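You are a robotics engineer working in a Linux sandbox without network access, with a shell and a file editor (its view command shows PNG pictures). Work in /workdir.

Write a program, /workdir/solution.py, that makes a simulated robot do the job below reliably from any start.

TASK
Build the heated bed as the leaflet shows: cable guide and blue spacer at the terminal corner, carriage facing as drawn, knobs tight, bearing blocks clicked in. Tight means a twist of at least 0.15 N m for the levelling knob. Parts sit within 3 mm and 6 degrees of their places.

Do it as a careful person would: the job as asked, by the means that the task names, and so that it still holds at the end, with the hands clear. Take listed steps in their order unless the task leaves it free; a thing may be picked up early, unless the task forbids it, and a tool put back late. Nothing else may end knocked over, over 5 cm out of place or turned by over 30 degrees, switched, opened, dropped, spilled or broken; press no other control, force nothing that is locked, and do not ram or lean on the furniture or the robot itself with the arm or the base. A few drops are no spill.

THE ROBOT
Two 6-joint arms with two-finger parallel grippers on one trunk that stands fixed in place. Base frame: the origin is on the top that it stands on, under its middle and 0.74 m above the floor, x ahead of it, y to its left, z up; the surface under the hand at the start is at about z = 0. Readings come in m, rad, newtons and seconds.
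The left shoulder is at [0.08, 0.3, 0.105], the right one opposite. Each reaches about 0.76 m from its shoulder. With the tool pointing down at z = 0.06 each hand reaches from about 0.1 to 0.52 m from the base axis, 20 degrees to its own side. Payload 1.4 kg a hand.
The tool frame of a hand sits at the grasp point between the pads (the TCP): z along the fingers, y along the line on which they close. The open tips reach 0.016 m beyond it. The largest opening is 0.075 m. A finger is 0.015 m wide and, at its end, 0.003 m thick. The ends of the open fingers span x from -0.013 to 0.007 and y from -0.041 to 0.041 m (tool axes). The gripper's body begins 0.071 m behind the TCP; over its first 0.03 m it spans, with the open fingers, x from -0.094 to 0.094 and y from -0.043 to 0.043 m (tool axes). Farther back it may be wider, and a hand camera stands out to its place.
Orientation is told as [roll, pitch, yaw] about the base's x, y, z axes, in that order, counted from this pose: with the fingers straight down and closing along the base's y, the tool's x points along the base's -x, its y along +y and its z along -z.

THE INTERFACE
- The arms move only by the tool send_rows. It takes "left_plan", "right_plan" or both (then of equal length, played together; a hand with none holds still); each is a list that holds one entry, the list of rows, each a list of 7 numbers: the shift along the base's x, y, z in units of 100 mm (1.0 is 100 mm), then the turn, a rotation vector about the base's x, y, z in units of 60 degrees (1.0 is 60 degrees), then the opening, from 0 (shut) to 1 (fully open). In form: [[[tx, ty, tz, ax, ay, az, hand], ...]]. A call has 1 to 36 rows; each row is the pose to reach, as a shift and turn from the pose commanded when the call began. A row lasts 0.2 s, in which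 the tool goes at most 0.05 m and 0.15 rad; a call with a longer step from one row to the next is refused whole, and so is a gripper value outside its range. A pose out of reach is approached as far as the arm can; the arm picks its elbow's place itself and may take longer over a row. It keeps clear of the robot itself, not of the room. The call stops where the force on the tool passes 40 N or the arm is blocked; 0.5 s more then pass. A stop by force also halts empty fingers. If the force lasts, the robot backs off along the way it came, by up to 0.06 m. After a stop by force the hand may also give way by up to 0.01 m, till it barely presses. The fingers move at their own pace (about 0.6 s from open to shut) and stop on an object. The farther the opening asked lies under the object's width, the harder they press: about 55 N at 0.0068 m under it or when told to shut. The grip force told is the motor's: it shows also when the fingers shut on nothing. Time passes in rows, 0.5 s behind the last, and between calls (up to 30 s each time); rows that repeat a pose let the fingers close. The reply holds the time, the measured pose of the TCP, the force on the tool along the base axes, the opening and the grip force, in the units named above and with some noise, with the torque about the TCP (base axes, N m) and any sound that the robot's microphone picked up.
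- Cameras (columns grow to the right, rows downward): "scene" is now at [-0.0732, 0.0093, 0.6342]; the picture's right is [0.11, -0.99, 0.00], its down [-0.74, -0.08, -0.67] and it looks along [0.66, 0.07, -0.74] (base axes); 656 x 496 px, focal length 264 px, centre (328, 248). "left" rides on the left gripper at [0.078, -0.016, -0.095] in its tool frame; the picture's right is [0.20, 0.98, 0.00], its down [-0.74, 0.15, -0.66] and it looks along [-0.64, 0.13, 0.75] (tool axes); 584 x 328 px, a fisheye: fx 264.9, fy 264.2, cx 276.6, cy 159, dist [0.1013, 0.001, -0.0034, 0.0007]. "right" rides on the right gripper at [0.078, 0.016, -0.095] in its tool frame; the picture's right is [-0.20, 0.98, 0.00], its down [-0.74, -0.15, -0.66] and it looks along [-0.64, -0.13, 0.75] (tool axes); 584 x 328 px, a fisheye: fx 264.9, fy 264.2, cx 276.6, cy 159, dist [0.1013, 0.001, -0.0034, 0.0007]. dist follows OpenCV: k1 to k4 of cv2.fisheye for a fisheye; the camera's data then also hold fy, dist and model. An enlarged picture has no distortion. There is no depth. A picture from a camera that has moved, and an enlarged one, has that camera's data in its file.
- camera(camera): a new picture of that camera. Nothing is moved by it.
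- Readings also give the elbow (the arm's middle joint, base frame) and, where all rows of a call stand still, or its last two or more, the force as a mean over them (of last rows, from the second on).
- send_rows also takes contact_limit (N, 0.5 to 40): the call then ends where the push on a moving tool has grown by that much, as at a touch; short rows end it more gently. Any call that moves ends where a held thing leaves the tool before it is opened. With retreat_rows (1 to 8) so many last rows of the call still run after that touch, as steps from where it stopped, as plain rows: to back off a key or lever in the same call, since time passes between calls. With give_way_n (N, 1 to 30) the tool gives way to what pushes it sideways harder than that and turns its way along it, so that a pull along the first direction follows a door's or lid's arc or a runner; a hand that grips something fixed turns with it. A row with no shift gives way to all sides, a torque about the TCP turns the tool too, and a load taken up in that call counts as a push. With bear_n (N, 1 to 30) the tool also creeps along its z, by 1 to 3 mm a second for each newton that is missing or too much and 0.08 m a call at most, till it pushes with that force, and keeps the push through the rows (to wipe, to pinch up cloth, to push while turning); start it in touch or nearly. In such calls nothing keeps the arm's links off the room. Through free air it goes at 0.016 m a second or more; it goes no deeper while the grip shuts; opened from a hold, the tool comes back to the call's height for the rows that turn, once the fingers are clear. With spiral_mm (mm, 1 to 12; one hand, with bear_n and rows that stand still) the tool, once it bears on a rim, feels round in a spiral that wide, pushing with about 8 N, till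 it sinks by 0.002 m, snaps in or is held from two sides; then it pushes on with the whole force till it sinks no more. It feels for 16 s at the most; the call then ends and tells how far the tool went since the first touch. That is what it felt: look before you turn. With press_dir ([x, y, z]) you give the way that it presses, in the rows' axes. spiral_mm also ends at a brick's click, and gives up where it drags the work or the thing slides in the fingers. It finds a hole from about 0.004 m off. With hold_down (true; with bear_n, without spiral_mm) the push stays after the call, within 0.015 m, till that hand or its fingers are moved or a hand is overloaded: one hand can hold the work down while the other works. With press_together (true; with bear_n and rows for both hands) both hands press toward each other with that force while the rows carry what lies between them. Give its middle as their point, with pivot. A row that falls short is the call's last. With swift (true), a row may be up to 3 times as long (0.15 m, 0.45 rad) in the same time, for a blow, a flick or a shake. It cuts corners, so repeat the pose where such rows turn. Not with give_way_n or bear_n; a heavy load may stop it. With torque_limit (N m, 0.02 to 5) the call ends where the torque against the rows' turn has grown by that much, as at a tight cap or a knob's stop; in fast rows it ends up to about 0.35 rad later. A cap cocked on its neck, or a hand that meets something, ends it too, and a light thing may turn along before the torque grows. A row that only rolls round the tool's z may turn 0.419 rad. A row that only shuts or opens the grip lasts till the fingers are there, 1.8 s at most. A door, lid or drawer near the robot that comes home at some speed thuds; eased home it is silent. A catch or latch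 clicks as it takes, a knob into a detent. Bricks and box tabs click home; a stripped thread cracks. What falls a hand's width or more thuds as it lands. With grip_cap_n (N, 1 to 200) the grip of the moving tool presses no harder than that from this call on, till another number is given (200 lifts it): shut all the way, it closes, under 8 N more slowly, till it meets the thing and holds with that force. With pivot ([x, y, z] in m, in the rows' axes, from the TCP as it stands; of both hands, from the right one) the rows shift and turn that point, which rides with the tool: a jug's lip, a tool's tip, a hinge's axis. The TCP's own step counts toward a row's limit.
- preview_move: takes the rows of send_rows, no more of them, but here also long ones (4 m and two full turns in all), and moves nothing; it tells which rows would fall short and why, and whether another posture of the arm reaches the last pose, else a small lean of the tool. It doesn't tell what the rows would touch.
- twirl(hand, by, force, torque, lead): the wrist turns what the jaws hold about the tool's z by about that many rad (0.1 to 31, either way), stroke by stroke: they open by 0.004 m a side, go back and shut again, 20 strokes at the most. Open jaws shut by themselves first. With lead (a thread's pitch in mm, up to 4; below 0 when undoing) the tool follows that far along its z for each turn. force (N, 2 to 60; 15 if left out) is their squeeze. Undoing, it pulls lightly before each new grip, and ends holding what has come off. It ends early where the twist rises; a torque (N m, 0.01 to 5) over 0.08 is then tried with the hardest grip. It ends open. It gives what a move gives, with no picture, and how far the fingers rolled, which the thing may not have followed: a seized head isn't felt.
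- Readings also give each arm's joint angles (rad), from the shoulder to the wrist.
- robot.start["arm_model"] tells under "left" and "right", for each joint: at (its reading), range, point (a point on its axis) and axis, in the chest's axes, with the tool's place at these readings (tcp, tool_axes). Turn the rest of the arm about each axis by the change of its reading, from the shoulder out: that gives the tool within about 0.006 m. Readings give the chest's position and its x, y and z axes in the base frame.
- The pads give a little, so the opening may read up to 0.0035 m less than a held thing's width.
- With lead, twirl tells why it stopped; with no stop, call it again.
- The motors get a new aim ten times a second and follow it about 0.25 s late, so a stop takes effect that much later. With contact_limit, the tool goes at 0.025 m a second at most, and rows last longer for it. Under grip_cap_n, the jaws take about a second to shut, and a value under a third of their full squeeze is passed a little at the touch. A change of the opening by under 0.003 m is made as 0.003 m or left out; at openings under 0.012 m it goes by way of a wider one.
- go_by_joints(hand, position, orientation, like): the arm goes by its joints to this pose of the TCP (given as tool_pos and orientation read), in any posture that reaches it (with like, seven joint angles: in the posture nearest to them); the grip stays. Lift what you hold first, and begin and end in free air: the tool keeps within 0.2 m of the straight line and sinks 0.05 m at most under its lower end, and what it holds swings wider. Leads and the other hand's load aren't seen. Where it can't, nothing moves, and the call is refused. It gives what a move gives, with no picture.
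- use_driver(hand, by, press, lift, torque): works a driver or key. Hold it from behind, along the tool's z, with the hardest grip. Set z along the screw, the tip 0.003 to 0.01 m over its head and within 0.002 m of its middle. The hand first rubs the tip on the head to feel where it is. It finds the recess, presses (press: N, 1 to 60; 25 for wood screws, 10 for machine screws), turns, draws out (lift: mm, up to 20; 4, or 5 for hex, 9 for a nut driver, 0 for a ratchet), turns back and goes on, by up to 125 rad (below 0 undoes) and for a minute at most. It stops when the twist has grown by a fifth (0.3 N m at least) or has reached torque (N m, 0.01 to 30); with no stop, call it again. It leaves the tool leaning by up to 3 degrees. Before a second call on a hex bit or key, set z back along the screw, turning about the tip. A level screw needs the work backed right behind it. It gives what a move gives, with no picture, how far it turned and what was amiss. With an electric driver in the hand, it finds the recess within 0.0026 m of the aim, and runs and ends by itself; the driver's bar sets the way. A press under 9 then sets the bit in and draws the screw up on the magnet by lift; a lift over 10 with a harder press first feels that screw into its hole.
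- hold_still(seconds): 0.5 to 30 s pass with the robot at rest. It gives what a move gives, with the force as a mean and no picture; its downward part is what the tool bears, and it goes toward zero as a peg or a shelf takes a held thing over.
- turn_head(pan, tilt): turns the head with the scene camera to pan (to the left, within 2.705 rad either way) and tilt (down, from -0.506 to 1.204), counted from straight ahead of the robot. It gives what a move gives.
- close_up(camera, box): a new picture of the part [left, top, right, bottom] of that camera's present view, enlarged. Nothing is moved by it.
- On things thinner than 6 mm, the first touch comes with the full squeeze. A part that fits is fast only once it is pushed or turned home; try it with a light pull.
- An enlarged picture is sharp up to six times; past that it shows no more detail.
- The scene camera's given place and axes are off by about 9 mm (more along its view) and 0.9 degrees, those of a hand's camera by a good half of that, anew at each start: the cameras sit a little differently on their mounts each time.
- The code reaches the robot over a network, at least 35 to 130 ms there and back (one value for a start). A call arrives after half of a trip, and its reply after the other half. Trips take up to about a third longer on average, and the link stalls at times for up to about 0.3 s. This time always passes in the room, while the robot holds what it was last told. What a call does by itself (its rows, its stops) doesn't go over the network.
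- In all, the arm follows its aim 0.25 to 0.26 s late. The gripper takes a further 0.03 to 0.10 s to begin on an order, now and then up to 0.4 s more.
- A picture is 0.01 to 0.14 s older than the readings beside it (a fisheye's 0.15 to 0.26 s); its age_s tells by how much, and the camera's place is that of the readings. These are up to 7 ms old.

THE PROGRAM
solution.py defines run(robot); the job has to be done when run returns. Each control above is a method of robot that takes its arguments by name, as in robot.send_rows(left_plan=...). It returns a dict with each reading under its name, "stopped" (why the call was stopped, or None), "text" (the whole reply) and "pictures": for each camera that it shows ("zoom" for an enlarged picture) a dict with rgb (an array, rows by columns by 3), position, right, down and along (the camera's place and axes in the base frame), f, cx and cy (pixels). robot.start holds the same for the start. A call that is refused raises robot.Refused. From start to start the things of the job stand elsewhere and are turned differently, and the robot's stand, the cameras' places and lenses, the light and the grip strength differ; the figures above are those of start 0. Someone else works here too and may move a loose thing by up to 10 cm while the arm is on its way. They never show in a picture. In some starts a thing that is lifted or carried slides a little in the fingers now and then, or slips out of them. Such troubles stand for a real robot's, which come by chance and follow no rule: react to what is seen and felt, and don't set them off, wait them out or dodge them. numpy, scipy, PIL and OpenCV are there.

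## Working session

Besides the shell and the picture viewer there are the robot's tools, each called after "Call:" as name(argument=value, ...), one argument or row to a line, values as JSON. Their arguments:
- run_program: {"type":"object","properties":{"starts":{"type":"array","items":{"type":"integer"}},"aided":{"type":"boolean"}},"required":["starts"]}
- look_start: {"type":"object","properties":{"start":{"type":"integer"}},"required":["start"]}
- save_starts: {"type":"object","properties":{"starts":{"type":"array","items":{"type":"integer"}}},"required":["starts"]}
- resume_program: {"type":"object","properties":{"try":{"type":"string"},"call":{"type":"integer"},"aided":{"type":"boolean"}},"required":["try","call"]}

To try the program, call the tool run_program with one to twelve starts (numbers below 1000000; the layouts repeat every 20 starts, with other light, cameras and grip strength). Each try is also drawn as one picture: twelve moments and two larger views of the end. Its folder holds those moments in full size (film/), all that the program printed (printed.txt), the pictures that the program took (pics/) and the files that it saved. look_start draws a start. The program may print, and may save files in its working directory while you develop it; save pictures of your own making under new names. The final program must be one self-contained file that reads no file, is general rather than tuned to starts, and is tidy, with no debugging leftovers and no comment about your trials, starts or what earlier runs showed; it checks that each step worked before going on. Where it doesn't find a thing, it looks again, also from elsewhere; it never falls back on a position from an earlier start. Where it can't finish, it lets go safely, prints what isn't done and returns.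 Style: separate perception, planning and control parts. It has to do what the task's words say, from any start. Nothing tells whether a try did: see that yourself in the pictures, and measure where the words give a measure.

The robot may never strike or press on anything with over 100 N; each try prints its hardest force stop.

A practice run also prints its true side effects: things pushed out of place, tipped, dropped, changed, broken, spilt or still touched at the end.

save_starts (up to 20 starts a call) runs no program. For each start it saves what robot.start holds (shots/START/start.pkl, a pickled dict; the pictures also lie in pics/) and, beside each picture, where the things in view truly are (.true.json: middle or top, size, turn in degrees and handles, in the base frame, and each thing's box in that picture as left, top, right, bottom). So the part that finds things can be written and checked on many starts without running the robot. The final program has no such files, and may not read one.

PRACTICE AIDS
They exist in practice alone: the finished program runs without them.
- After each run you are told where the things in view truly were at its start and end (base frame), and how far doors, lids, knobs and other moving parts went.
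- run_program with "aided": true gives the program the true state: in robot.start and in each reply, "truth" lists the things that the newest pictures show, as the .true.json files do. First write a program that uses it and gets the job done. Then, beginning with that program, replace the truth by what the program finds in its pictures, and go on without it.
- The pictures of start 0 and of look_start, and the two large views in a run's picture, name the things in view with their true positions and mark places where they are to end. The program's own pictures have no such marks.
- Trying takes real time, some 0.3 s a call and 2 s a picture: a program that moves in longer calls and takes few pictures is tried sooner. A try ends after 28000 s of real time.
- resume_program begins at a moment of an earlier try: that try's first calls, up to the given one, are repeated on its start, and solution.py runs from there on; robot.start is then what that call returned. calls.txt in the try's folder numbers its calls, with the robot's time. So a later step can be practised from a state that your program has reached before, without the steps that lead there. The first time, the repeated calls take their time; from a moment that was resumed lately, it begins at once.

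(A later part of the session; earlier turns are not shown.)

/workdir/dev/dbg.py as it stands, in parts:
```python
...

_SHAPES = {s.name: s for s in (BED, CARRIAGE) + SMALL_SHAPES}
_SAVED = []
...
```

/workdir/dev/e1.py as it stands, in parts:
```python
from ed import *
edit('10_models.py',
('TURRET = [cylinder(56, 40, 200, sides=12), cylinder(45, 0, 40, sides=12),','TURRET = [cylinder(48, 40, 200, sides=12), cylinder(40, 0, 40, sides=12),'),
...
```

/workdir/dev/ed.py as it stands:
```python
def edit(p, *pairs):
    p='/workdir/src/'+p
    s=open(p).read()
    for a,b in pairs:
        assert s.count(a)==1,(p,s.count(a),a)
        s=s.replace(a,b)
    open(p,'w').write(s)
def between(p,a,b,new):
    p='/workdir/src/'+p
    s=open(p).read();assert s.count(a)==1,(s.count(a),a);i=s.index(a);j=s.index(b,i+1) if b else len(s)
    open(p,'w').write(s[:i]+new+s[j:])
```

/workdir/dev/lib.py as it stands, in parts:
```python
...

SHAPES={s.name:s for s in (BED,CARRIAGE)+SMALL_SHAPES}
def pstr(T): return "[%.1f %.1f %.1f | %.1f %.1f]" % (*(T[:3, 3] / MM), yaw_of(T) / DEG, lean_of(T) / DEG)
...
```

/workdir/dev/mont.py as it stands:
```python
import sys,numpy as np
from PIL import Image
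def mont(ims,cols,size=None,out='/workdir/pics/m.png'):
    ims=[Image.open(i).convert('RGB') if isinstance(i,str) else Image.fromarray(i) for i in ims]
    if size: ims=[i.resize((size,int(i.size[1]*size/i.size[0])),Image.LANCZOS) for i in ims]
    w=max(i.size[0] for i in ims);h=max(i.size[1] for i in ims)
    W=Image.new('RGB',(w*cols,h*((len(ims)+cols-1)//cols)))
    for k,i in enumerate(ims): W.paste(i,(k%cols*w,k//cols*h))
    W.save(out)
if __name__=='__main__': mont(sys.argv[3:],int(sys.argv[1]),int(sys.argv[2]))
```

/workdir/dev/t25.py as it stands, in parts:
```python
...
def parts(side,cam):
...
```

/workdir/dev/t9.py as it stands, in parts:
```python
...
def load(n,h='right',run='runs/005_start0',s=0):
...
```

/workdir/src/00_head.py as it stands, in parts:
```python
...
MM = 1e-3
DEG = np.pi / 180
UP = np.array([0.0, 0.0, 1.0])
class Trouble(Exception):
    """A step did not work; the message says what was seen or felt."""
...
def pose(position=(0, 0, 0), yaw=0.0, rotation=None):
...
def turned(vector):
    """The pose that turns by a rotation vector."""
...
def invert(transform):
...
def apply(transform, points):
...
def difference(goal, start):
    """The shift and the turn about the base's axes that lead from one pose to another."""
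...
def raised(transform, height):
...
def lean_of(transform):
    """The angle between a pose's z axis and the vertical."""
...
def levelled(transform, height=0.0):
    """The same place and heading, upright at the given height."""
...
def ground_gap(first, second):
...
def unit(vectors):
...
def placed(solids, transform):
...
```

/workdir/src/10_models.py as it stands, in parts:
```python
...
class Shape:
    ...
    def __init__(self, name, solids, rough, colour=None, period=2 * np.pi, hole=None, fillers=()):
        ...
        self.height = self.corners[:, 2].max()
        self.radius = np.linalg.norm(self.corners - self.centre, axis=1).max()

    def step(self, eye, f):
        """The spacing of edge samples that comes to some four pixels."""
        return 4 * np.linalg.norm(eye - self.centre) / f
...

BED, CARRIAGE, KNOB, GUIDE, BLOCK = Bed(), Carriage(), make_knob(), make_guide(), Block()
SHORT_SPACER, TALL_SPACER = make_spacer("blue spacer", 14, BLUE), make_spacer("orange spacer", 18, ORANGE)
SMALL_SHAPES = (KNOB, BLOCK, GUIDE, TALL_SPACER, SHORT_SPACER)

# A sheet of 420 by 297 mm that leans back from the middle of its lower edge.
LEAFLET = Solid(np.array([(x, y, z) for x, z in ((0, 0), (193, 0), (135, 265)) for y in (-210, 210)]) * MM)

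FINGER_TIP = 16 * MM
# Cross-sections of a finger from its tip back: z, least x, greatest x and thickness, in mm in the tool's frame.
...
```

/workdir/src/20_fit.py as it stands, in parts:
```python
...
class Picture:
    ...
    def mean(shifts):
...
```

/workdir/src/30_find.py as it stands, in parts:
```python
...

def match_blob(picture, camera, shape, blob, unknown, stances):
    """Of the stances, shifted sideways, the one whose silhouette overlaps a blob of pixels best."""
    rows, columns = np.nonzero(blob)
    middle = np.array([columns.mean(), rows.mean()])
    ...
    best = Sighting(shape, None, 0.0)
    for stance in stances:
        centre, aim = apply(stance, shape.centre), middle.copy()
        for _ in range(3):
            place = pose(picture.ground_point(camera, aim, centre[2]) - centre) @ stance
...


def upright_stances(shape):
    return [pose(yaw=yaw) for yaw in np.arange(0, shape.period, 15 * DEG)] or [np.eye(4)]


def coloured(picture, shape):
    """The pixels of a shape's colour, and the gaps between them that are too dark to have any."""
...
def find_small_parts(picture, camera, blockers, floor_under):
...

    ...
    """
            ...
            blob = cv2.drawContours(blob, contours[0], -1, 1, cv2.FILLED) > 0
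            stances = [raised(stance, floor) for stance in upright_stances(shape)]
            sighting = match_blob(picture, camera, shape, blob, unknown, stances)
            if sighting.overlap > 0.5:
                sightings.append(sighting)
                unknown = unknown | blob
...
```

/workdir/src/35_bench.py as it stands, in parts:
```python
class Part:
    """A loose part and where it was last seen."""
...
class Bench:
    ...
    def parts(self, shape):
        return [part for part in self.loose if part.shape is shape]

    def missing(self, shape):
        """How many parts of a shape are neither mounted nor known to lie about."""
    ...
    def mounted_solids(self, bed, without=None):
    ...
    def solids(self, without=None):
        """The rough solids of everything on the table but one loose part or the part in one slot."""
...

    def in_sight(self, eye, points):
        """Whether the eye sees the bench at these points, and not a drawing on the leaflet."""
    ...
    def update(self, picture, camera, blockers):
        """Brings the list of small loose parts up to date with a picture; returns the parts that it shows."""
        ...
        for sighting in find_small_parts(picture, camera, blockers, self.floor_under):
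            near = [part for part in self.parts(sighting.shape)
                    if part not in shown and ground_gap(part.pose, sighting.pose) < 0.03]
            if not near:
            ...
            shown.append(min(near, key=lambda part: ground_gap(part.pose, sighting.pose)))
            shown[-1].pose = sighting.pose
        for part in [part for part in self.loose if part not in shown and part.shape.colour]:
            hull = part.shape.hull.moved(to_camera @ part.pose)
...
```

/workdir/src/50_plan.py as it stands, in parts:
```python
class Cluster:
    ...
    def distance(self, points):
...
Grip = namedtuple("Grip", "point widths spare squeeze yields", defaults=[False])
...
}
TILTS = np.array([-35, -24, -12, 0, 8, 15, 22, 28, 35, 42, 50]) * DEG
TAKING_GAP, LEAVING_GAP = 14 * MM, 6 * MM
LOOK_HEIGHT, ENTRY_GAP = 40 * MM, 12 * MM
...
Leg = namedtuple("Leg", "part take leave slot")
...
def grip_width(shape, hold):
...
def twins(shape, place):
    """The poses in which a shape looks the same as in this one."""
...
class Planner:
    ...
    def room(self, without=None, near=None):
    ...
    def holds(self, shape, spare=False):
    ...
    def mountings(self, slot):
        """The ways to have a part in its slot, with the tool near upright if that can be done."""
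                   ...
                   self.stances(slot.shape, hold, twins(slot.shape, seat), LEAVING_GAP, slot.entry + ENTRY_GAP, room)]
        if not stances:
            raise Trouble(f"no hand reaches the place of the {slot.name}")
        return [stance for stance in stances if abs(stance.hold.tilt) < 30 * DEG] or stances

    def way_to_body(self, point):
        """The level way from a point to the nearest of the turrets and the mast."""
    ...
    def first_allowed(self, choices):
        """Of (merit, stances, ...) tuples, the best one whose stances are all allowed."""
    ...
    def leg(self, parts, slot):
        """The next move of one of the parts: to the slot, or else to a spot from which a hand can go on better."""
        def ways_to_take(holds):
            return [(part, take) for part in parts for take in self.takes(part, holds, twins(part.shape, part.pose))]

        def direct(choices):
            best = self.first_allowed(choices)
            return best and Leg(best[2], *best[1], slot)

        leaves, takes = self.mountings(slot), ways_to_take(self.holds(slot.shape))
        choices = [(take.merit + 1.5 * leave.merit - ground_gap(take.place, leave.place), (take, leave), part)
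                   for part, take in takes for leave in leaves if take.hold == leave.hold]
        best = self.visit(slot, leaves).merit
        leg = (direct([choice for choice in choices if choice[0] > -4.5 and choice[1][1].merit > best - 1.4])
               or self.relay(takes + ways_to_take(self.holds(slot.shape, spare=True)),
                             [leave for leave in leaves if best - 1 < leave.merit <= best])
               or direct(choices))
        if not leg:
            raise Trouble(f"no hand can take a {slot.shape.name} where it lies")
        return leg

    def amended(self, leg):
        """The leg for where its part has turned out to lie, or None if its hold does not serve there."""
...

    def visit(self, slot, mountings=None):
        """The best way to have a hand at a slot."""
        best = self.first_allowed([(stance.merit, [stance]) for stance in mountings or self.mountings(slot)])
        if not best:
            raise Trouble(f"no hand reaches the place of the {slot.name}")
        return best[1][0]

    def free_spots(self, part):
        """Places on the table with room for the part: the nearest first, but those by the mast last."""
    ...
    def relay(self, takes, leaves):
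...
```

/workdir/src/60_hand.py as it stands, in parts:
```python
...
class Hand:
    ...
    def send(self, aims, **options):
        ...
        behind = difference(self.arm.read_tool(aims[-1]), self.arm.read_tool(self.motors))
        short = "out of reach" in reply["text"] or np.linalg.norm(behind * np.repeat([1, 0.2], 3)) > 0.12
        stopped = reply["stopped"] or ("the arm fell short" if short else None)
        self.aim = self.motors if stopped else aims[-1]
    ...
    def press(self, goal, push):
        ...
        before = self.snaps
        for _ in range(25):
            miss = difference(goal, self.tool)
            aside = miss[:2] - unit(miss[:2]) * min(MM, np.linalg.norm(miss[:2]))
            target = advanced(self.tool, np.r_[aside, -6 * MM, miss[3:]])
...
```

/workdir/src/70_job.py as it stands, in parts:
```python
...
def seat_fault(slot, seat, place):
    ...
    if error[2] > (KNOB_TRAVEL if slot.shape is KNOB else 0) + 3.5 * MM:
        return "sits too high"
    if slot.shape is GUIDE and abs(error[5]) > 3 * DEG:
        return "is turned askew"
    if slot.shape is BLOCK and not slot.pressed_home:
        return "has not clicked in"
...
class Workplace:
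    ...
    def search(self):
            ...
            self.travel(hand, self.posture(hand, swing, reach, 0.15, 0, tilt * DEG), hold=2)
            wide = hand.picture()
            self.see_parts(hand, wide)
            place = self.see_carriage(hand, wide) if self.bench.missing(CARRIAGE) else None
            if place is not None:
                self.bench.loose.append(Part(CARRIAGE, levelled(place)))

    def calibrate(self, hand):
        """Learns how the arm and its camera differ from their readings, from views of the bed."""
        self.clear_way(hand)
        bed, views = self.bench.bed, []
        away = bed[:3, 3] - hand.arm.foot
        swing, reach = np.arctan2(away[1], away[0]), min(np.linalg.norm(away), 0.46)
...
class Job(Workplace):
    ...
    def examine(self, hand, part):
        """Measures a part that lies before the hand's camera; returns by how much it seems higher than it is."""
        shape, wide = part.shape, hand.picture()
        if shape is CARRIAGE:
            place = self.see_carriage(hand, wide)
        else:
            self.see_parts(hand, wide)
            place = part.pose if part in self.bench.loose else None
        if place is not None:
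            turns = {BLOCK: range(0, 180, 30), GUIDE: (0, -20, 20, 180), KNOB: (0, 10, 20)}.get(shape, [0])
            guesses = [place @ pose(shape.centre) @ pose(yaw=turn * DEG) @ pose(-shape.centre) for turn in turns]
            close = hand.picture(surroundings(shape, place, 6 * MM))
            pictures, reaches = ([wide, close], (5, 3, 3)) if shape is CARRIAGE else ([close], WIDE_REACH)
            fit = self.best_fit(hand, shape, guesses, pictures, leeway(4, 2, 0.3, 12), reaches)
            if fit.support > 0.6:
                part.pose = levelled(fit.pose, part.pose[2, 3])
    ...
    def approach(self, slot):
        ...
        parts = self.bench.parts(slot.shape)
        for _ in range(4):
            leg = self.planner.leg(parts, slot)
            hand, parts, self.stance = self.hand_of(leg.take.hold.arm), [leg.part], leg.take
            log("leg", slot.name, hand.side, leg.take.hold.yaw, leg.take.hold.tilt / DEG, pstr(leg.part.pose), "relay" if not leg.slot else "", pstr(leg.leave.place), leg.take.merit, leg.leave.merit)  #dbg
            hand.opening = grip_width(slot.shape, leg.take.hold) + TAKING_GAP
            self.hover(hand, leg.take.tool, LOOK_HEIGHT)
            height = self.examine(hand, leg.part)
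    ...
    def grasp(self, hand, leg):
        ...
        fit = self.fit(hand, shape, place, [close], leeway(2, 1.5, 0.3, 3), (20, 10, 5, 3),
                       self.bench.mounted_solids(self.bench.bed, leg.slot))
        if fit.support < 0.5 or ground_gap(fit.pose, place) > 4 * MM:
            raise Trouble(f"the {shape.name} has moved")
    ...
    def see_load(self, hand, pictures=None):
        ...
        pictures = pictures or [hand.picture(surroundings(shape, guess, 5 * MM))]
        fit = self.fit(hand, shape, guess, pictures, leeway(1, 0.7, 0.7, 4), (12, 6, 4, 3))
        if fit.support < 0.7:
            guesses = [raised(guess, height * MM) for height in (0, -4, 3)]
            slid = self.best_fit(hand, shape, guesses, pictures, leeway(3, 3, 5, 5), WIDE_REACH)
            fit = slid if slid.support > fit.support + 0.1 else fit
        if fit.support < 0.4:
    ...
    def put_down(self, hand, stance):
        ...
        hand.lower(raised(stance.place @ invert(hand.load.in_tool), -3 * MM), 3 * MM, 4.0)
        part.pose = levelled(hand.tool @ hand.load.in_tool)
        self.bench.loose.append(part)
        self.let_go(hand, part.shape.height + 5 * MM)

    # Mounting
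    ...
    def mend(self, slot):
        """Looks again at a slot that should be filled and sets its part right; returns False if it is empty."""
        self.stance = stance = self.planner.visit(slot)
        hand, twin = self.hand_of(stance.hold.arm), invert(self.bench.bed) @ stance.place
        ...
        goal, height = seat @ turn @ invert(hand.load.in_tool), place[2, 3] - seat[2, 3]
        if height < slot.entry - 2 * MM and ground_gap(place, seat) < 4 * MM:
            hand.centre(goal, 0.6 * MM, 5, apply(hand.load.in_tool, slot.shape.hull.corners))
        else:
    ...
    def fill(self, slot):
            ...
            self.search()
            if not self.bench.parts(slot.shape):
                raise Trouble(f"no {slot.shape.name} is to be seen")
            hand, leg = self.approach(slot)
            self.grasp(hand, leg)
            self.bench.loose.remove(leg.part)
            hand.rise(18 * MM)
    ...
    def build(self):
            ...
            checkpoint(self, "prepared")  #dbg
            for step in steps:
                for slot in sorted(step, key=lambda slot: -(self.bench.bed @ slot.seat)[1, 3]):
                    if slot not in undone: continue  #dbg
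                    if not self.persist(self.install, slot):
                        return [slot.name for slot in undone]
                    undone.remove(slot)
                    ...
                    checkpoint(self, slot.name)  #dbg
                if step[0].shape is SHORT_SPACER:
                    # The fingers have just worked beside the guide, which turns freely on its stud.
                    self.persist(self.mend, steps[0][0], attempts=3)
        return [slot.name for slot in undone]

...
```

```bash
cd /workdir; cp -r src src_048; cd dev; python3 - <<'EOF'
from ed import *
edit('60_hand.py',
('''        short = "out of reach" in reply["text"] or np.linalg.norm(behind * np.repeat([1, 0.2], 3)) > 0.12
''','''        # Far behind its aim with nothing in the way, the arm has given that aim up.
        given_up = np.linalg.norm(behind * np.repeat([1, 0.2], 3)) > 0.12 and np.linalg.norm(self.force) < 14
        short = given_up or "out of reach" in reply["text"]
'''),
('''        for _ in range(25):
            miss = difference(goal, self.tool)
            aside = miss[:2] - unit(miss[:2]) * min(MM''','''        for _ in range(30):
            miss = difference(goal, self.tool)
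            aside = miss[:2] - unit(miss[:2]) * min(MM'''))
edit('35_bench.py',
('''    def in_sight(self, eye, points):''','''    def beside(self, shape, place, without):
        """The solids that may hide a shape at a place: those near by, but for its own and any that run through it."""
        return [solid for solid in self.solids(without) if 0 < solid.distance(apply(place, shape.centre)) < 0.15]

    def in_sight(self, eye, points):'''))
edit('70_job.py',
('''        return "sits too high"
''','''        return "sits too high"
    if lean_of(invert(seat) @ place) > 6 * DEG:
        return "sits cocked"
'''),
('''            fit = self.best_fit(hand, shape, guesses, pictures, leeway(4, 2, 0.3, 12), reaches)
''','''            fit = self.best_fit(hand, shape, guesses, pictures, leeway(4, 2, 0.3, 12), reaches,
                                self.bench.beside(shape, place, part))
'''),
('''                       self.bench.mounted_solids(self.bench.bed, leg.slot))
        if fit.support < 0.5 or''','''                       self.bench.beside(shape, place, leg.slot if leg.slot in self.bench.mounted else leg.part))
        if fit.support < 0.5 or'''),
('''        fit = self.fit(hand, shape, guess, pictures, leeway(1, 0.7, 0.7, 4), (12, 6, 4, 3))
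''','''        blockers = self.bench.beside(shape, guess, hand.load.leg.slot)
        fit = self.fit(hand, shape, guess, pictures, leeway(1, 0.7, 0.7, 4), (12, 6, 4, 3), blockers)
'''),
('''            slid = self.best_fit(hand, shape, guesses, pictures, leeway(3, 3, 5, 5), WIDE_REACH)
''','''            slid = self.best_fit(hand, shape, guesses, pictures, leeway(3, 3, 5, 5), WIDE_REACH, blockers)
'''),
('''        if height < slot.entry - 2 * MM and ground_gap(place, seat) < 4 * MM:
''','''        if height < slot.entry - 2 * MM and ground_gap(place, seat) < 4 * MM and lean_of(place) < 6 * DEG:
'''))
EOF
grep -n "mend\|def fill" -A0 ../src/70_job.py; sed -n 655,750p ../runs/048*156/log.txt | cut -c1-210
```

```text
304:            leg = self.planner.amended(leg)
--
448:    def mend(self, slot):
--
470:    def fill(self, slot):
--
473:            if self.mend(slot):
--
610:                    self.persist(self.mend, steps[0][0], attempts=3)
  fit knob ['d214'] [233.8 154.4 28.3 | -149.7 0.6] -> [236.7 150.5 32.1 | -140.9 3.2] 0.33 71 [0.05 0.18 0.13]
  fit knob ['d215'] [233.7 154.4 27.0 | -169.7 0.6] -> [235.5 152.0 33.4 | -168.0 21.2] 0.84 184 [0.03 0.05 0.07]
  fit knob ['d216'] [233.7 154.4 27.0 | -154.7 0.6] -> [235.5 152.0 33.4 | -167.9 21.2] 0.84 185 [0.03 0.05 0.07]
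  fit knob ['d217'] [233.8 154.4 31.0 | -169.7 0.6] -> [235.5 152.0 33.4 | -168.0 21.2] 0.84 184 [0.03 0.05 0.07]
  fit knob ['d218'] [233.8 154.4 31.0 | -154.7 0.6] -> [235.6 152.0 33.4 | -139.8 21.2] 0.84 185 [0.03 0.05 0.07]
  fit knob ['d219'] [233.8 154.4 35.1 | -169.7 0.6] -> [235.5 152.0 33.4 | -168.0 21.2] 0.84 184 [0.03 0.05 0.07]
  fit knob ['d220'] [233.8 154.4 35.1 | -154.7 0.6] -> [235.5 152.0 33.4 | -167.5 21.0] 0.81 175 [0.03 0.05 0.08]
  seat knob 3 [ -1.29   2.67   7.32 -18.26  -9.64   0.15] 0.84
   .559 t533.7 r n29 lag[-0.3 -0.5  0.3 -0.3  0.5  0.6] at[ 135.4 -509.3  148.2] y-69.9 F[ 2.8 -4.   2.9] w45.5/0 Tz0.09   
      preview [234.7 155.8 48.4 | 45.0 172.0] every row is in reach
sweep left 30 8.00 3.75
   .561 t537.0 l n12 lag[ 0.1  0.8 -0.2 -0.3  0.4 -0.5] at[231.4 153.   82.4] y75.2 F[ 2.2 -0.2  2.3] w54.2/0 Tz-0.08   
   .562 t537.9 l n2 lag[-0.7  0.8  0.1 -0.6 -0.5 -1.7] at[232.3 151.7  69.9] y75.2 F[-1.7 -0.3  1. ] w54.2/0 Tz0.05   
  fit knob ['d221'] [233.5 154.6 27.3 | 0.0 0.0] -> [237.8 151.2 29.2 | 2.5 1.0] 0.36 78 [0.05 0.1  0.12]
  fit knob ['d222'] [233.5 154.6 27.3 | 10.0 0.0] -> [237.8 151.2 29.1 | 2.5 1.1] 0.35 76 [0.05 0.1  0.12]
  fit knob ['d223'] [233.5 154.6 27.3 | 20.0 0.0] -> [238.0 152.7 28.3 | 29.2 0.5] 0.24 52 [0.09 0.09 0.14]
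TROUBLE install the knob is not seen on its stud 
CHECKPOINT trouble 564 calls 564 time 537.90 real 1288
   .565 t539.3 l n1 lag[-0.5 -0.  -0.4 -0.  -0.1 -1. ] at[232.7 151.7  69.6] y75.2 F[ 1.5 -1.4  0.4] w54.2/0 Tz-0.03   
   .566 t540.3 l n1 lag[-0.3 -0.  -0.4  0.   0.1 -0.9] at[232.7 151.7  69.5] y75.2 F[ 0.4 -1.2  0.7] w60.5/0 Tz0.00   
   .567 t541.1 l n1 lag[-0.4 -0.6 -1.1  1.  -0.  -0.9] at[232.7 151.6  74.3] y75.2 F[-0.1  0.1 -1.6] w60.5/0 Tz0.02   
  parts d224 []
      preview [229.3 158.5 37.2 | 130.3 172.0] every row is in reach
   .571 t545.9 l n16 lag[ 0.2  0.4 -0.7 -0.4 -0.4 -1.3] at[232.2 154.4  87.3] y-49.5 F[-3.3  2.8 -1.9] w48.3/0 Tz0.11   
   .572 t546.9 l n2 lag[-0.3  0.6  0.1 -0.2  0.3 -1.4] at[232.8 155.5  72.7] y-49.4 F[-0.5 -0.8  1.5] w48.3/0 Tz0.02   
  fit heated bed ['d225'] [332.3 86.1 0.0 | -169.7 0.0] -> [332.7 86.7 -0.8 | -169.5 0.2] 1.00 184 [0.16 0.17 0.33]
  fit heated bed ['d226', 'd227'] [332.7 86.7 -0.8 | -169.5 0.2] -> [332.4 86.9 -0.5 | -169.5 0.1] 0.97 337 [0.05 0.07 0.09]
  fit knob ['d228'] [233.3 155.1 26.5 | -169.5 0.1] -> [234.9 153.4 22.2 | -168.8 2.7] 0.09 20 [0.19 0.18 0.26]
  fit knob ['d229'] [233.3 155.1 26.5 | -159.5 0.1] -> [231.4 155.1 32.9 | -141.0 4.3] 0.16 38 [0.06 0.17 0.19]
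  fit knob ['d230'] [233.3 155.1 26.5 | -149.5 0.1] -> [232.1 154.4 31.2 | -148.1 1.1] 0.13 32 [0.06 0.13 0.16]
  fit knob ['d231'] [233.3 155.1 25.1 | -169.5 0.1] -> [235.5 152.2 29.3 | -169.7 7.2] 0.28 65 [0.07 0.1  0.15]
  fit knob ['d232'] [233.3 155.1 25.1 | -154.5 0.1] -> [231.1 155.5 33.9 | -140.7 7.4] 0.20 49 [0.04 0.15 0.13]
  fit knob ['d233'] [233.3 155.1 29.2 | -169.5 0.1] -> [235.3 152.3 30.1 | -169.6 10.8] 0.30 69 [0.06 0.09 0.12]
  fit knob ['d234'] [233.3 155.1 29.2 | -154.5 0.1] -> [235.8 152.5 28.5 | -140.7 6.6] 0.26 58 [0.05 0.12 0.14]
  fit knob ['d235'] [233.3 155.1 33.2 | -169.5 0.1] -> [235.1 152.6 33.1 | -167.7 22.6] 0.92 185 [0.05 0.08 0.05]
  fit knob ['d236'] [233.3 155.1 33.2 | -154.5 0.1] -> [235.3 152.4 32.9 | -139.7 22.8] 0.99 197 [0.02 0.12 0.06]
  seat knob 3 [ -1.44   3.01   8.6  -22.5   -5.6   29.54] 0.99
   .576 t550.4 l n5 lag[ 0.1  0.7 -0.6  0.7  0.5 -0.4] at[239.1 146.3  68.8] y-21.7 F[-0.7  2.3 -1.2] w48.3/0 Tz-0.03   
   .577 t551.2 l n1 lag[-0.3  0.8  0.5 -0.5 -0.2 -1. ] at[238.5 145.5  62.6] y-21.6 F[-0.3 -1.   2.1] w48.3/0 Tz0.03   
   .578 t552.0 l n1 lag[-0.3  0.7  0.4 -0.8  0.4 -1.1] at[238.1 147.   56.4] y-21.7 F[-0.3 -0.1  1.8] w48.3/0 Tz0.01   
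   .579 t552.8 l n1 lag[-0.3  0.6  0.5 -0.8  0.5 -1.1] at[238.8 146.9  54.1] y-21.6 F[-0.4 -0.9  0.9] w48.3/0 Tz0.04   
   .580 t553.5 l n1 lag[ 0.2  0.5  0.6 -0.9  0.5 -1. ] at[239.1 146.8  53.1] y-21.6 F[-0.4  0.6  1. ] w48.3/0 Tz0.05   
  fit knob ['d237'] [235.3 152.4 32.9 | -17.5 22.8] -> [234.3 152.6 33.5 | -17.3 22.9] 0.99 270 [0.06 0.02 0.06]
   .583 t555.2 l n1 lag[ 0.1  0.6  0.6 -0.8  0.4 -1. ] at[238.9 146.2  52.8] y-21.7 F[-0.1  0.2  1.8] w38.8/22 Tz0.01 {'grip_cap_n': 25}  
   .584 t556.0 l n1 lag[ 0.1 -1.1 -0.6  0.8  0.4 -1. ] at[239.2 146.   63.3] y-21.8 F[ 0.1  0.8 -2.9] w38.8/22 Tz0.03   
   .585 t557.7 l n5 lag[-0.4 -1.1  0.7 -0.5 -0.5 -1.7] at[233.6 153.6  82. ] y-49.3 F[ 2.1 -2.7  0.6] w38.8/22 Tz0.03   
   .586 t558.7 l n2 lag[-0.2 -0.8  0.7 -0.8  0.3 -1.5] at[233.1 155.7  68.3] y-49.6 F[ 1.3 -2.5  0.8] w38.8/22 Tz0.05   
  fit knob ['d238'] [232.7 156.1 47.1 | -49.4 0.1] -> [233.8 155.7 47.6 | -50.3 2.7] 0.99 216 [0.07 0.02 0.06]
  in tool [2.6 -0.0 20.7 | 179.8 171.7] -> [1.5 0.6 20.4 | -179.3 170.2] [ 1.02  0.56  0.45 -2.55  1.15 -0.86]
  fit heated bed ['d239'] [332.4 86.9 0.0 | -169.5 0.0] -> [332.6 87.2 -0.9 | -169.5 0.1] 1.00 195 [0.16 0.17 0.32]
  fit heated bed ['d240', 'd241'] [332.6 87.2 -0.9 | -169.5 0.1] -> [332.3 87.4 -0.5 | -169.5 0.1] 0.97 358 [0.05 0.08 0.11]
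   .590 t560.3 l n2 lag[ 0.7 -0.9  0.7 -0.7  1.  -0.1] at[231.5 156.5  57.7] y-49.0 F[ 2.  -0.9  0.8] w38.8/22 Tz-0.01   
  fit knob ['d242'] [232.8 156.1 37.0 | -49.6 0.4] -> [232.7 156.2 37.1 | -49.7 0.4] 0.98 240 [0.06 0.02 0.06]
  in tool [1.5 0.6 20.4 | -179.3 170.2] -> [1.5 0.6 20.3 | -179.2 170.1] [-0.07  0.02  0.08 -0.06  0.05 -0.11]
  fit heated bed ['d243'] [332.3 87.4 0.0 | -169.5 0.0] -> [332.3 86.5 -0.7 | -169.8 0.1] 1.00 208 [0.17 0.16 0.29]
  fit heated bed ['d244', 'd245'] [332.3 86.5 -0.7 | -169.8 0.1] -> [332.0 86.6 -0.3 | -169.7 0.2] 0.95 311 [0.06 0.07 0.11]
   .594 t561.8 l n1 lag[ 0.3 -0.   0.5 -0.6  0.7 -0.5] at[230.1 155.7  56.5] y-49.0 F[-1.2  0.8  0.9] w38.8/21 Tz-0.09   
   .595 t562.6 l n1 lag[-0.3 -0.6  0.3 -0.4 -0.2 -1.2] at[230.1 155.8  55.7] y-48.9 F[ 2.5 -3.   0.6] w38.8/22 Tz0.02   
   .596 t563.4 l n1 lag[-0.1  0.2 -0.3 -0.4 -0.2 -1.3] at[230.7 156.2  55.4] y-48.7 F[-2.8  3.6 -1.9] w38.8/22 Tz0.03   
   .597 t564.2 l n1 lag[ 0.1  0.2 -0.3 -0.5 -0.2 -1.2] at[230.6 155.7  55.3] y-49.0 F[-1.   2.  -1.4] w38.8/22 Tz0.05   
  centred [  0.12  -0.13 -10.7 ]
   .598 t565.0 l n1 lag[ 0.1  0.2  0.8 -0.7  0.  -1.1] at[230.6 154.8  54.3] y-49.1 F[ 0.1 -0.3  1.6] w38.8/22 Tz0.05   
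   .599 t565.8 l n1 lag[ 0.3  0.2  0.9 -0.8  0.9 -0.4] at[230.5 155.   53.3] y-49.1 F[-1.8  0.7  4.2] w38.8/22 Tz-0.05   
   .600 t566.6 l n1 lag[ 0.   0.3  1.1 -1.1  0.6 -0.7] at[230.8 155.3  53.2] y-48.7 F[-1.2 -0.8  6.3] w38.8/22 Tz-0.01   
  STALL [-0.14  0.24 -8.67]
   .601 t567.4 l n1 lag[ 0.  -1.2 -0.6  0.4  0.6 -0.8] at[229.4 156.6  62.9] y-48.7 F[-1.3  1.5 -3.8] w38.8/22 Tz-0.04   
   .602 t568.4 l n2 lag[-0.5  0.2  0.7 -0.5 -0.4 -1.6] at[232.  154.2  58.6] y-48.7 F[-0.4 -0.4  1.5] w38.8/22 Tz0.04   
  fit knob ['d246'] [234.3 153.8 38.7 | -49.5 0.7] -> [234.3 153.8 38.7 | -49.6 0.7] 0.98 229 [0.06 0.02 0.06]
  in tool [1.5 0.6 20.3 | -179.2 170.1] -> [1.5 0.6 20.4 | -179.1 170.1] [ 0.02 -0.01 -0.02  0.04  0.04 -0.09]
  fit heated bed ['d247'] [332.0 86.6 0.0 | -169.7 0.0] -> [333.9 87.7 -0.4 | -169.5 0.3] 0.99 208 [0.17 0.15 0.29]
  fit heated bed ['d248', 'd249'] [333.9 87.7 -0.4 | -169.5 0.3] -> [333.6 87.8 -0.0 | -169.5 0.3] 0.95 339 [0.05 0.07 0.1 ]
   .606 t569.9 l n1 lag[-0.6  0.2  0.6 -0.7 -0.5 -1.5] at[231.  155.3  56.4] y-48.7 F[-0.6 -1.1  0.9] w38.8/22 Tz0.07   
   .607 t570.7 l n1 lag[-0.3 -0.7  0.5 -0.6 -0.4 -1.5] at[232.2 157.   56.3] y-48.3 F[ 1.  -1.3  0.1] w38.8/22 Tz0.07   
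   .608 t571.5 l n1 lag[ 0.3  0.  -0.3  0.4 -0.4 -1.2] at[232.6 156.7  56. ] y-48.8 F[-0.1  1.  -0.4] w38.8/22 Tz0.03   
   .609 t572.2 l n1 lag[ 0.3 -0.8  0.6 -0.4 -0.4 -0.5] at[233.  155.5  56.1] y-48.6 F[ 2.1 -0.9  0. ] w38.8/22 Tz-0.04   
   .610 t573.0 l n1 lag[ 0.1 -0.9  0.5  0.8 -0.3 -0.6] at[231.8 154.8  55.7] y-48.7 F[ 3.4 -2.1  0. ] w38.8/22 Tz-0.02   
   .611 t573.8 l n1 lag[ 0.  -0.8  0.3  0.7  0.6 -1.1] at[232.6 157.1  55.4] y-48.3 F[ 3.4 -2.7  0.6] w38.8/22 Tz0.07   
  centred [ -0.79  -0.75 -10.73]
   .612 t574.6 l n1 lag[ 0.2  0.1  0.4 -0.4 -0.1 -1.1] at[232.2 156.1  53. ] y-48.6 F[ 0.7 -1.3  2.1] w38.8/22 Tz0.05   
   .613 t575.4 l n1 lag[ 0.1  0.   0.5 -0.5  0.7 -1.1] at[232.1 155.7  50.7] y-48.7 F[1.  0.3 2.5] w38.8/22 Tz0.04   
   .614 t576.2 l n1 lag[ 0.1  0.2  0.6 -0.8  0.7 -0.2] at[232.  155.6  49.8] y-48.7 F[-0.4  1.7  6.1] w38.8/22 Tz-0.08   
  down [-0.06  0.73 -5.15 -0.02 -0.03  0.13]
   .615 t577.0 l n1 lag[-0.  -0.2  0.1 -0.1  0.3 -0.8] at[232.  155.5  50.1] y-48.7 F[ 0.7 -0.6  0. ] w38.8/22 Tz0.02   
   .616 t578.0 l n1 lag[ 0.  -0.3  0.1 -0.1  0.3 -0.7] at[232.2 155.4  50.1] y-48.7 F[ 1.7 -0.2  1.1] w45.8/0 Tz0.01   
   .617 t578.8 l n1 lag[ 0.  -1.2 -0.3  0.5  0.3 -0.7] at[232.7 154.8  68.3] y-48.7 F[ 0.8  0.9 -2.7] w45.8/0 Tz-0.03   
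  fit heated bed ['d250'] [333.6 87.8 0.0 | -169.5 0.0] -> [332.8 86.4 -0.4 | -169.7 0.2] 1.00 190 [0.18 0.17 0.32]
  fit heated bed ['d251', 'd252'] [332.8 86.4 -0.4 | -169.7 0.2] -> [332.5 86.6 -0.0 | -169.7 0.2] 0.99 337 [0.05 0.07 0.09]
  fit knob ['d253'] [233.6 155.1 26.8 | -169.7 0.2] -> [233.3 155.4 30.3 | -169.6 1.0] 1.00 239 [0.05 0.05 0.07]
  fit knob ['d254'] [233.6 155.1 26.8 | -159.7 0.2] -> [233.3 155.4 30.3 | -169.6 1.0] 1.00 239 [0.05 0.05 0.07]
  fit knob ['d255'] [233.6 155.1 26.8 | -149.7 0.2] -> [233.2 155.4 30.5 | -139.5 1.0] 1.00 239 [0.03 0.07 0.07]
  seat knob 3 [ 0.24 -0.28  5.82 -0.85 -0.9   0.13] 1.00
      preview [234.9 156.3 48.4 | 45.0 172.0] every row is in reach
sweep left 30 8.00 2.75
   .622 t584.1 l n16 lag[-0.5 -0.3 -0.9  1.   0.6 -0.7] at[233.2 153.5  83. ] y75.1 F[-1.9  1.2 -2.9] w53.9/0 Tz-0.06   
   .623 t585.1 l n2 lag[-0.4  0.7  0.3 -0.3 -0.1 -1.1] at[232.9 152.5  70. ] y74.8 F[-0.9  0.6  1.7] w53.9/0 Tz0.01   
  fit knob ['d256'] [233.6 155.1 27.3 | 0.0 0.0] -> [233.8 155.0 29.4 | 10.6 0.7] 0.96 208 [0.03 0.06 0.07]
```

```bash
cd /workdir/dev; python3 - <<'EOF'
from ed import *
edit('70_job.py',
('''            if not self.bench.parts(slot.shape):
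                raise Trouble(f"no {slot.shape.name} is to be seen")
''','''            if not self.bench.parts(slot.shape):
                # It may be in its slot after all, so the next attempt looks there first.
                self.bench.mounted.add(slot)
                raise Trouble(f"no {slot.shape.name} is to be seen")
'''),
('''            for step in steps:
                for slot in sorted(''','''            for step in steps:
                if step[0].shape is CARRIAGE:
                    # The guide turns freely till it is clamped, and the fingers have worked beside it.
                    self.persist(self.mend, steps[0][0], attempts=3)
                for slot in sorted('''),
('''                if step[0].shape is SHORT_SPACER:
                    # The fingers have just worked beside the guide, which turns freely on its stud.
                    self.persist(self.mend, steps[0][0], attempts=3)
''','''            undone = [slot for slot in steps[-1] if not self.persist(self.fill, slot)]
'''))
edit('10_models.py',
('''        self.radius = np.linalg.norm(self.corners - self.centre, axis=1).max()

    def step(''','''        self.radius = np.linalg.norm(self.corners - self.centre, axis=1).max()
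        self.upright, self.rest = self, np.eye(4)

    def step('''),
('''BED, CARRIAGE, KNOB, GUIDE, BLOCK =''','''class Tipped(Shape):
    """A shape that has fallen over: turned by a yaw, and then by an angle about y.

    rest is the pose of the upright shape in this one's frame, whose origin is under the point to be gripped (mm).
    """

    def __init__(self, shape, yaw, angle, point=None):
        rest = turned([0, angle * DEG, 0]) @ pose(yaw=yaw * DEG)
        rest = rest @ pose(-shape.centre if point is None else -np.array(point) * MM)
        self.waist = -apply(rest, shape.corners)[:, 2].min()
        rest = raised(rest, self.waist)
        super().__init__("tipped " + shape.name, placed(shape.solids, rest), placed(shape.rough, rest), shape.colour,
                         2 * np.pi if shape.period else np.pi, fillers=placed(shape.fillers, rest))
        self.upright, self.rest = shape, rest


BED, CARRIAGE, KNOB, GUIDE, BLOCK ='''),
('''SMALL_SHAPES = (KNOB, BLOCK, GUIDE, TALL_SPACER, SHORT_SPACER)
''','''SMALL_SHAPES = (KNOB, BLOCK, GUIDE, TALL_SPACER, SHORT_SPACER)
TIPPED_SHAPES = (Tipped(TALL_SPACER, 0, 90), Tipped(SHORT_SPACER, 0, 90), Tipped(KNOB, 15, 90),
                 Tipped(BLOCK, 0, 90), Tipped(BLOCK, 90, 90), Tipped(BLOCK, 0, 180),
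                 Tipped(GUIDE, -90, 90, (0, 17, 5)), Tipped(GUIDE, 90, 150, (0, 17, 6)),
                 Tipped(GUIDE, 0, 90, (0, 8.5, 2)), Tipped(GUIDE, 180, 90, (0, 8.5, 2)))
'''))
EOF
python3 - <<'EOF'
import sys; sys.path.insert(0,'/workdir/dev')
from lib import *
# guide's rest poses
V=[]
g=np.stack(np.meshgrid(np.arange(-9,9,.25)+.12,np.arange(-9,26,.25)+.12,np.arange(0,17,.25)+.12),-1).reshape(-1,3)*MM
ins=np.min([s.distance(g) for s in GUIDE.solids],axis=0)<0
ins&=np.hypot(g[:,0],g[:,1])>2.8*MM
c=g[ins].mean(0);print('com',c/MM)
H=ConvexHull(GUIDE.corners)
seen=[]
for eq in np.unique(H.equations.round(5),axis=0):
    n=eq[:3];d=-(c@n+eq[3]);p=c+n*d
    on=GUIDE.corners[abs(GUIDE.corners@n+eq[3])<1e-5]
    a=unit(np.cross(n,[.3,.5,.8]));b=np.cross(n,a)
    P=np.c_[on@a,on@b].astype('f4')*1000
    m=cv2.pointPolygonTest(cv2.convexHull(P),(float(p@a*1000),float(p@b*1000)),True)
    if m>0.3: print(n,'h',d/MM,'margin',m,'deg',np.degrees(np.arctan2(m,d/MM)))
for s in TIPPED_SHAPES: print(s.name,s.corners.min(0)/MM,s.corners.max(0)/MM,s.waist/MM, s.rest[:3,2])
EOF
```

```text
com [-0.   14.65  5.99]
[-1.  0.  0.] h 8.995699921101384 margin 5.19320759966874 deg 29.99779219050273
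[-0.   -0.5   0.86] h 9.939183049347456 margin 4.796944571371614 deg 25.763335137531264
[ 0.  0. -1.] h 5.993207837030983 margin 8.195700079945626 deg 53.82339661787747
[0. 0. 1.] h 11.006792162969019 margin 0.8541240442533504 deg 4.437244376897106
[0.   0.71 0.71] h 15.240065430888452 margin 0.3259177155009556 deg 1.225117022452321
[0. 1. 0.] h 11.345876348137391 margin 5.193207885162919 deg 24.594406004360614
[ 1. -0. -0.] h 9.004300078898615 margin 5.193208105115071 deg 29.974093745459438
tipped orange spacer [-9. -8.  0.] [ 9.  8. 16.] 8.0 [1. 0. 0.]
tipped blue spacer [-7. -8.  0.] [ 7.  8. 16.] 8.0 [1. 0. 0.]
tipped knob [ -6.5  -19.38   0.  ] [ 6.5  19.38 38.75] 19.37712912912826 [1. 0. 0.]
tipped bearing block [-13. -16.   0.] [13. 16. 22.] 11.0 [1. 0. 0.]
tipped bearing block [-13. -11.   0.] [13. 11. 32.] 16.0 [1. 0. 0.]
tipped bearing block [-11. -16.   0.] [11. 16. 26.] 13.0 [ 0.  0. -1.]
tipped cable guide [-5. -9.  0.] [12.  9. 35.] 9.0 [1. 0. 0.]
tipped cable guide [-25.12  -9.     0.  ] [12.89  9.   20.42] 11.126279441628824 [ 0.5   0.   -0.87]
tipped cable guide [ -2.  -17.5   0. ] [15.  17.5 18. ] 9.0 [1. 0. 0.]
tipped cable guide [ -2.  -17.5   0. ] [15.  17.5 18. ] 9.000000000000002 [1. 0. 0.]
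```

```bash
cd /workdir/dev; python3 - <<'EOF'
from ed import *
edit('50_plan.py',
('''TILTS = np.array(''','''GRIPS.update({shape: Grip((0, 0, shape.waist / MM - 6), dict.fromkeys((0, 180), np.ptp(shape.corners[:, 1]) / MM), {}, 15)
              for shape in TIPPED_SHAPES})
TILTS = np.array('''),
('''    def way_to_body(self, point):''','''    def rightings(self, part):
        """The ways to have a tipped part on a free spot, turned back so far that it settles on its next face."""
        stances, spots = [], self.free_spots(part)
        for hold in self.holds(part.shape):
            turn = hold.tilt - TILTS[0] if hold.yaw else TILTS[-1] - hold.tilt
            if turn < 60 * DEG:
                continue
            back = turned([0, -turn, 0])
            back = raised(back, -apply(back, part.shape.corners)[:, 2].min())
            found = []
            for spot in spots[np.linalg.norm(spots - hold.arm.foot, axis=1) < 0.5][:40:4]:
                places = np.array([pose(spot, yaw * DEG) @ back for yaw in range(0, 360, 30)])
                found += self.stances(part.shape, hold, places, TAKING_GAP, LOOK_HEIGHT, self.room(part, spot))[:1]
            stances += [stance._replace(merit=stance.merit + 4 * turn) for stance in found]
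        return stances

    def way_to_body(self, point):'''),
('''        """The next move of one of the parts: to the slot, or else to a spot from which a hand can go on better."""
        def ways_to_take(holds):
            return [(part, take) for part in parts for take in self.takes(part, holds, twins(part.shape, part.pose))]

        def direct(choices):
            best = self.first_allowed(choices)
            return best and Leg(best[2], *best[1], slot)

        leaves, takes = self.mountings(slot), ways_to_take(self.holds(slot.shape))
        choices = [(take.merit + 1.5 * leave.merit - ground_gap(take.place, leave.place), (take, leave), part)
                   for part, take in takes for leave in leaves if take.hold == leave.hold]
        best = self.visit(slot, leaves).merit
        leg = (direct([choice for choice in choices if choice[0] > -4.5 and choice[1][1].merit > best - 1.4])
               or self.relay(takes + ways_to_take(self.holds(slot.shape, spare=True)),
                             [leave for leave in leaves if best - 1 < leave.merit <= best])
               or direct(choices))
        if not leg:
            raise Trouble(f"no hand can take a {slot.shape.name} where it lies")
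        return leg
''','''        """The next move of one of the parts: to the slot if one of them is upright, else onto its feet."""
        upright = [part for part in parts if part.shape is slot.shape]
        leg = upright and self.leg_to(upright, self.mountings(slot), slot)
        for part in parts:
            if not leg and part not in upright:
                leg = self.leg_to([part], self.rightings(part), None)
        if not leg:
            raise Trouble(f"no hand can take a {slot.shape.name} where it lies and bring it to its place")
        return leg

    def leg_to(self, parts, leaves, slot):
        """A move of one of the parts to one of the stances, or else to a spot from which a hand can go on better."""
        def ways_to_take(spare):
            return [(part, take) for part in parts
                    for take in self.takes(part, self.holds(part.shape, spare), twins(part.shape, part.pose))]

        def direct(choices):
            best = self.first_allowed(choices)
            return best and Leg(best[2], *best[1], slot)

        best, takes = self.best_stance(leaves).merit, ways_to_take(False)
        choices = [(take.merit + 1.5 * leave.merit - ground_gap(take.place, leave.place), (take, leave), part)
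                   for part, take in takes for leave in leaves if take.hold == leave.hold]
        return (direct([choice for choice in choices if choice[0] > -4.5 and choice[1][1].merit > best - 1.4])
                or self.relay(takes + ways_to_take(True), [leave for leave in leaves if best - 1 < leave.merit <= best])
                or direct(choices))
'''),
('''    def visit(self, slot, mountings=None):
        """The best way to have a hand at a slot."""
        best = self.first_allowed([(stance.merit, [stance]) for stance in mountings or self.mountings(slot)])
        if not best:
            raise Trouble(f"no hand reaches the place of the {slot.name}")
        return best[1][0]
''','''    def best_stance(self, stances):
        best = self.first_allowed([(stance.merit, [stance]) for stance in stances])
        if not best:
            raise Trouble("no hand reaches the part's place")
        return best[1][0]
'''),
('''        if not stances:
            raise Trouble(f"no hand reaches the place of the {slot.name}")
        return [stance for stance in stances if abs''','''        return [stance for stance in stances if abs'''))
edit('70_job.py',
('''self.planner.visit(slot)''','''self.planner.best_stance(self.planner.mountings(slot))'''),
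('''        shape, wide = part.shape, hand.picture()
        if shape is CARRIAGE:
            place = self.see_carriage(hand, wide)
        else:
            self.see_parts(hand, wide)
            place = part.pose if part in self.bench.loose else None
        if place is not None:
            turns = {BLOCK: range(0, 180, 30), GUIDE: (0, -20, 20, 180), KNOB: (0, 10, 20)}.get(shape, [0])
            guesses = [place @ pose(shape.centre) @ pose(yaw=turn * DEG) @ pose(-shape.centre) for turn in turns]
''','''        wide = hand.picture()
        if part.shape is CARRIAGE:
            place = self.see_carriage(hand, wide)
        else:
            self.see_parts(hand, wide)
            place = part.pose if part in self.bench.loose else None
        shape = part.shape
        if place is not None:
            turns = {BLOCK: range(0, 180, 30), GUIDE: (0, -20, 20, 180), KNOB: (0, 10, 20)}.get(shape, [0])
            guesses = [place @ pose(shape.centre) @ pose(yaw=turn * DEG) @ pose(-shape.centre) for turn in turns]
'''),
('''        for _ in range(4):
            leg = self.planner.leg(parts, slot)
            hand, parts, self.stance = self.hand_of(leg.take.hold.arm), [leg.part], leg.take
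''','''        for _ in range(5):
            leg = self.planner.leg(parts, slot)
            hand, parts, shape, self.stance = self.hand_of(leg.take.hold.arm), [leg.part], leg.part.shape, leg.take
'''),
('''            hand.opening = grip_width(slot.shape, leg.take.hold) + TAKING_GAP
''','''            hand.opening = grip_width(shape, leg.take.hold) + TAKING_GAP
'''),
('''            leg = self.planner.amended(leg)
''','''            leg = leg.part.shape is shape and self.planner.amended(leg)
'''),
('''        part.pose = levelled(hand.tool @ hand.load.in_tool)
        self.bench.loose.append(part)
        self.let_go(hand, part.shape.height + 5 * MM)
''','''        place, shape = hand.tool @ hand.load.in_tool, part.shape
        if lean_of(stance.place) > 45 * DEG:
            place, shape = place @ shape.rest, shape.upright
        self.bench.loose.append(Part(shape, levelled(place)))
        self.let_go(hand, apply(hand.tool @ hand.load.in_tool, part.shape.corners)[:, 2].max() + 5 * MM)
'''),
('''        for _ in range(4):
            self.search()''','''        for _ in range(6):
            self.search()'''))
edit('35_bench.py',
('''if part.shape is shape]

    def missing''','''if part.shape.upright is shape]

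    def missing'''),
('''            near = [part for part in self.parts(sighting.shape)
''','''            near = [part for part in self.parts(sighting.shape.upright)
'''),
('''            shown[-1].pose = sighting.pose
''','''            shown[-1].shape, shown[-1].pose = sighting.shape, sighting.pose
'''))
edit('30_find.py',
('''def match_blob(picture, camera, shape, blob, unknown, stances):
    """Of the stances, shifted sideways, the one whose silhouette overlaps a blob of pixels best."""
''','''def match_blob(picture, camera, shape, blob, unknown, floor):
    """The pose on a floor in which a shape's silhouette overlaps a blob of pixels best."""
'''),
('''    for stance in stances:
        centre, aim = apply(stance, shape.centre), middle.copy()
''','''    for yaw in np.arange(0, shape.period or DEG, 15 * DEG):
        stance = pose(floor * UP, yaw)
        centre, aim = apply(stance, shape.centre), middle.copy()
'''),
('''def upright_stances(shape):
    return [pose(yaw=yaw) for yaw in np.arange(0, shape.period, 15 * DEG)] or [np.eye(4)]


''',''),
('''            stances = [raised(stance, floor) for stance in upright_stances(shape)]
            sighting = match_blob(picture, camera, shape, blob, unknown, stances)
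            if sighting.overlap > 0.5:
''','''            sighting = match_blob(picture, camera, shape, blob, unknown, floor)
            if radius > 15 and sighting.overlap < 0.88:
                lying = max((match_blob(picture, camera, tipped, blob, unknown, floor)
                             for tipped in TIPPED_SHAPES if tipped.upright is shape), key=lambda other: other.overlap)
                sighting = lying if lying.overlap > max(0.7, sighting.overlap + 0.05) else sighting
            if sighting.overlap > 0.5:
'''))
EOF
sed -i 's/_SHAPES = {s.name: s for s in (BED, CARRIAGE) + SMALL_SHAPES}/for _k, _s in enumerate(TIPPED_SHAPES): _s.name = "t%d %s" % (_k, _s.upright.name)\n_SHAPES = {s.name: s for s in (BED, CARRIAGE) + SMALL_SHAPES + TIPPED_SHAPES}/' dbg.py
sed -i 's/^SHAPES={s.name:s for s in (BED,CARRIAGE)+SMALL_SHAPES}/for _k, _s in enumerate(TIPPED_SHAPES): _s.name = "t%d %s" % (_k, _s.upright.name)\nSHAPES={s.name:s for s in (BED,CARRIAGE)+SMALL_SHAPES+TIPPED_SHAPES}/' lib.py
grep -n "upright_stances\|match_blob\|\.visit" *.py | head; grep -n "parts d\|tile d" ../runs/048_start140/log.txt | head -8 | cut -c1-200; ls ../runs/048_start140/pics | head -12; cat ../runs/048_start140/pics/$(ls ../runs/048_start140/pics | grep zoom.json | head -1)
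```

```text
4:  tile d002 []
5:  tile d003 [('kn', '[454.4 -96.6 -0.0 | 15.0 0.0]'), ('kn', '[387.4 -81.8 -0.0 | 0.0 0.0]'), ('kn', '[382.8 -188.6 -0.0 | 0.0 0.0]'), ('kn', '[305.8 -273.5 -0.0 | 15.0 0.0]'), ('be', '[609.2 -276.8
6:  tile d004 [('ca', '[250.9 -57.8 -0.0 | -105.0 0.0]'), ('or', '[235.3 -189.8 0.0 | 0.0 0.0]'), ('or', '[210.7 -105.3 0.0 | 0.0 0.0]'), ('bl', '[182.6 -147.1 0.0 | 0.0 0.0]')]
7:  tile d005 [('kn', '[305.2 -276.6 -0.0 | 15.0 0.0]')]
51:  parts d018 [('kn', '[309.6 -273.8 0.0 | 15.0 0.0]'), ('kn', '[384.4 -192.8 0.0 | 0.0 0.0]'), ('kn', '[389.1 -82.7 0.0 | 0.0 0.0]'), ('kn', '[457.7 -97.6 0.0 | 15.0 0.0]'), ('be', '[568.5 -158.6 0
57:  parts d019 [('kn', '[309.0 -274.6 0.0 | 15.0 0.0]'), ('kn', '[388.9 -82.4 0.0 | 0.0 0.0]'), ('kn', '[380.1 -193.9 0.0 | 0.0 0.0]'), ('kn', '[457.3 -97.1 0.0 | 15.0 0.0]'), ('be', '[550.3 -156.6 0
62:  parts d020 [('kn', '[383.7 -188.7 0.0 | 0.0 0.0]'), ('be', '[504.9 -166.7 0.0 | 120.0 0.0]'), ('ca', '[175.1 -33.1 0.0 | -75.0 0.0]'), ('or', '[210.5 -106.5 0.0 | 0.0 0.0]'), ('bl', '[182.3 -148.
122:  parts d039 [('kn', '[385.5 -84.4 0.0 | 0.0 0.0]'), ('kn', '[386.3 -189.2 0.0 | 0.0 0.0]'), ('be', '[496.6 -164.0 -0.0 | 165.0 0.0]'), ('be', '[613.4 -275.4 0.0 | 45.0 0.0]'), ('or', '[211.6 -105
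000_left.json
000_left.png
000_right.json
000_right.png
000_scene.json
000_scene.png
005_scene.json
005_scene.png
006_zoom.json
006_zoom.png
007_zoom.json
007_zoom.png
{"position": [-0.0835, -0.0001, 0.621], "right": [-0.0008, -1.0, 0.0], "down": [-0.8419, 0.0007, -0.5397], "along": [0.5397, -0.0004, -0.8419], "f": 1290.6, "cx": 496.9, "cy": 274.4, "age_s": 0.043}
```

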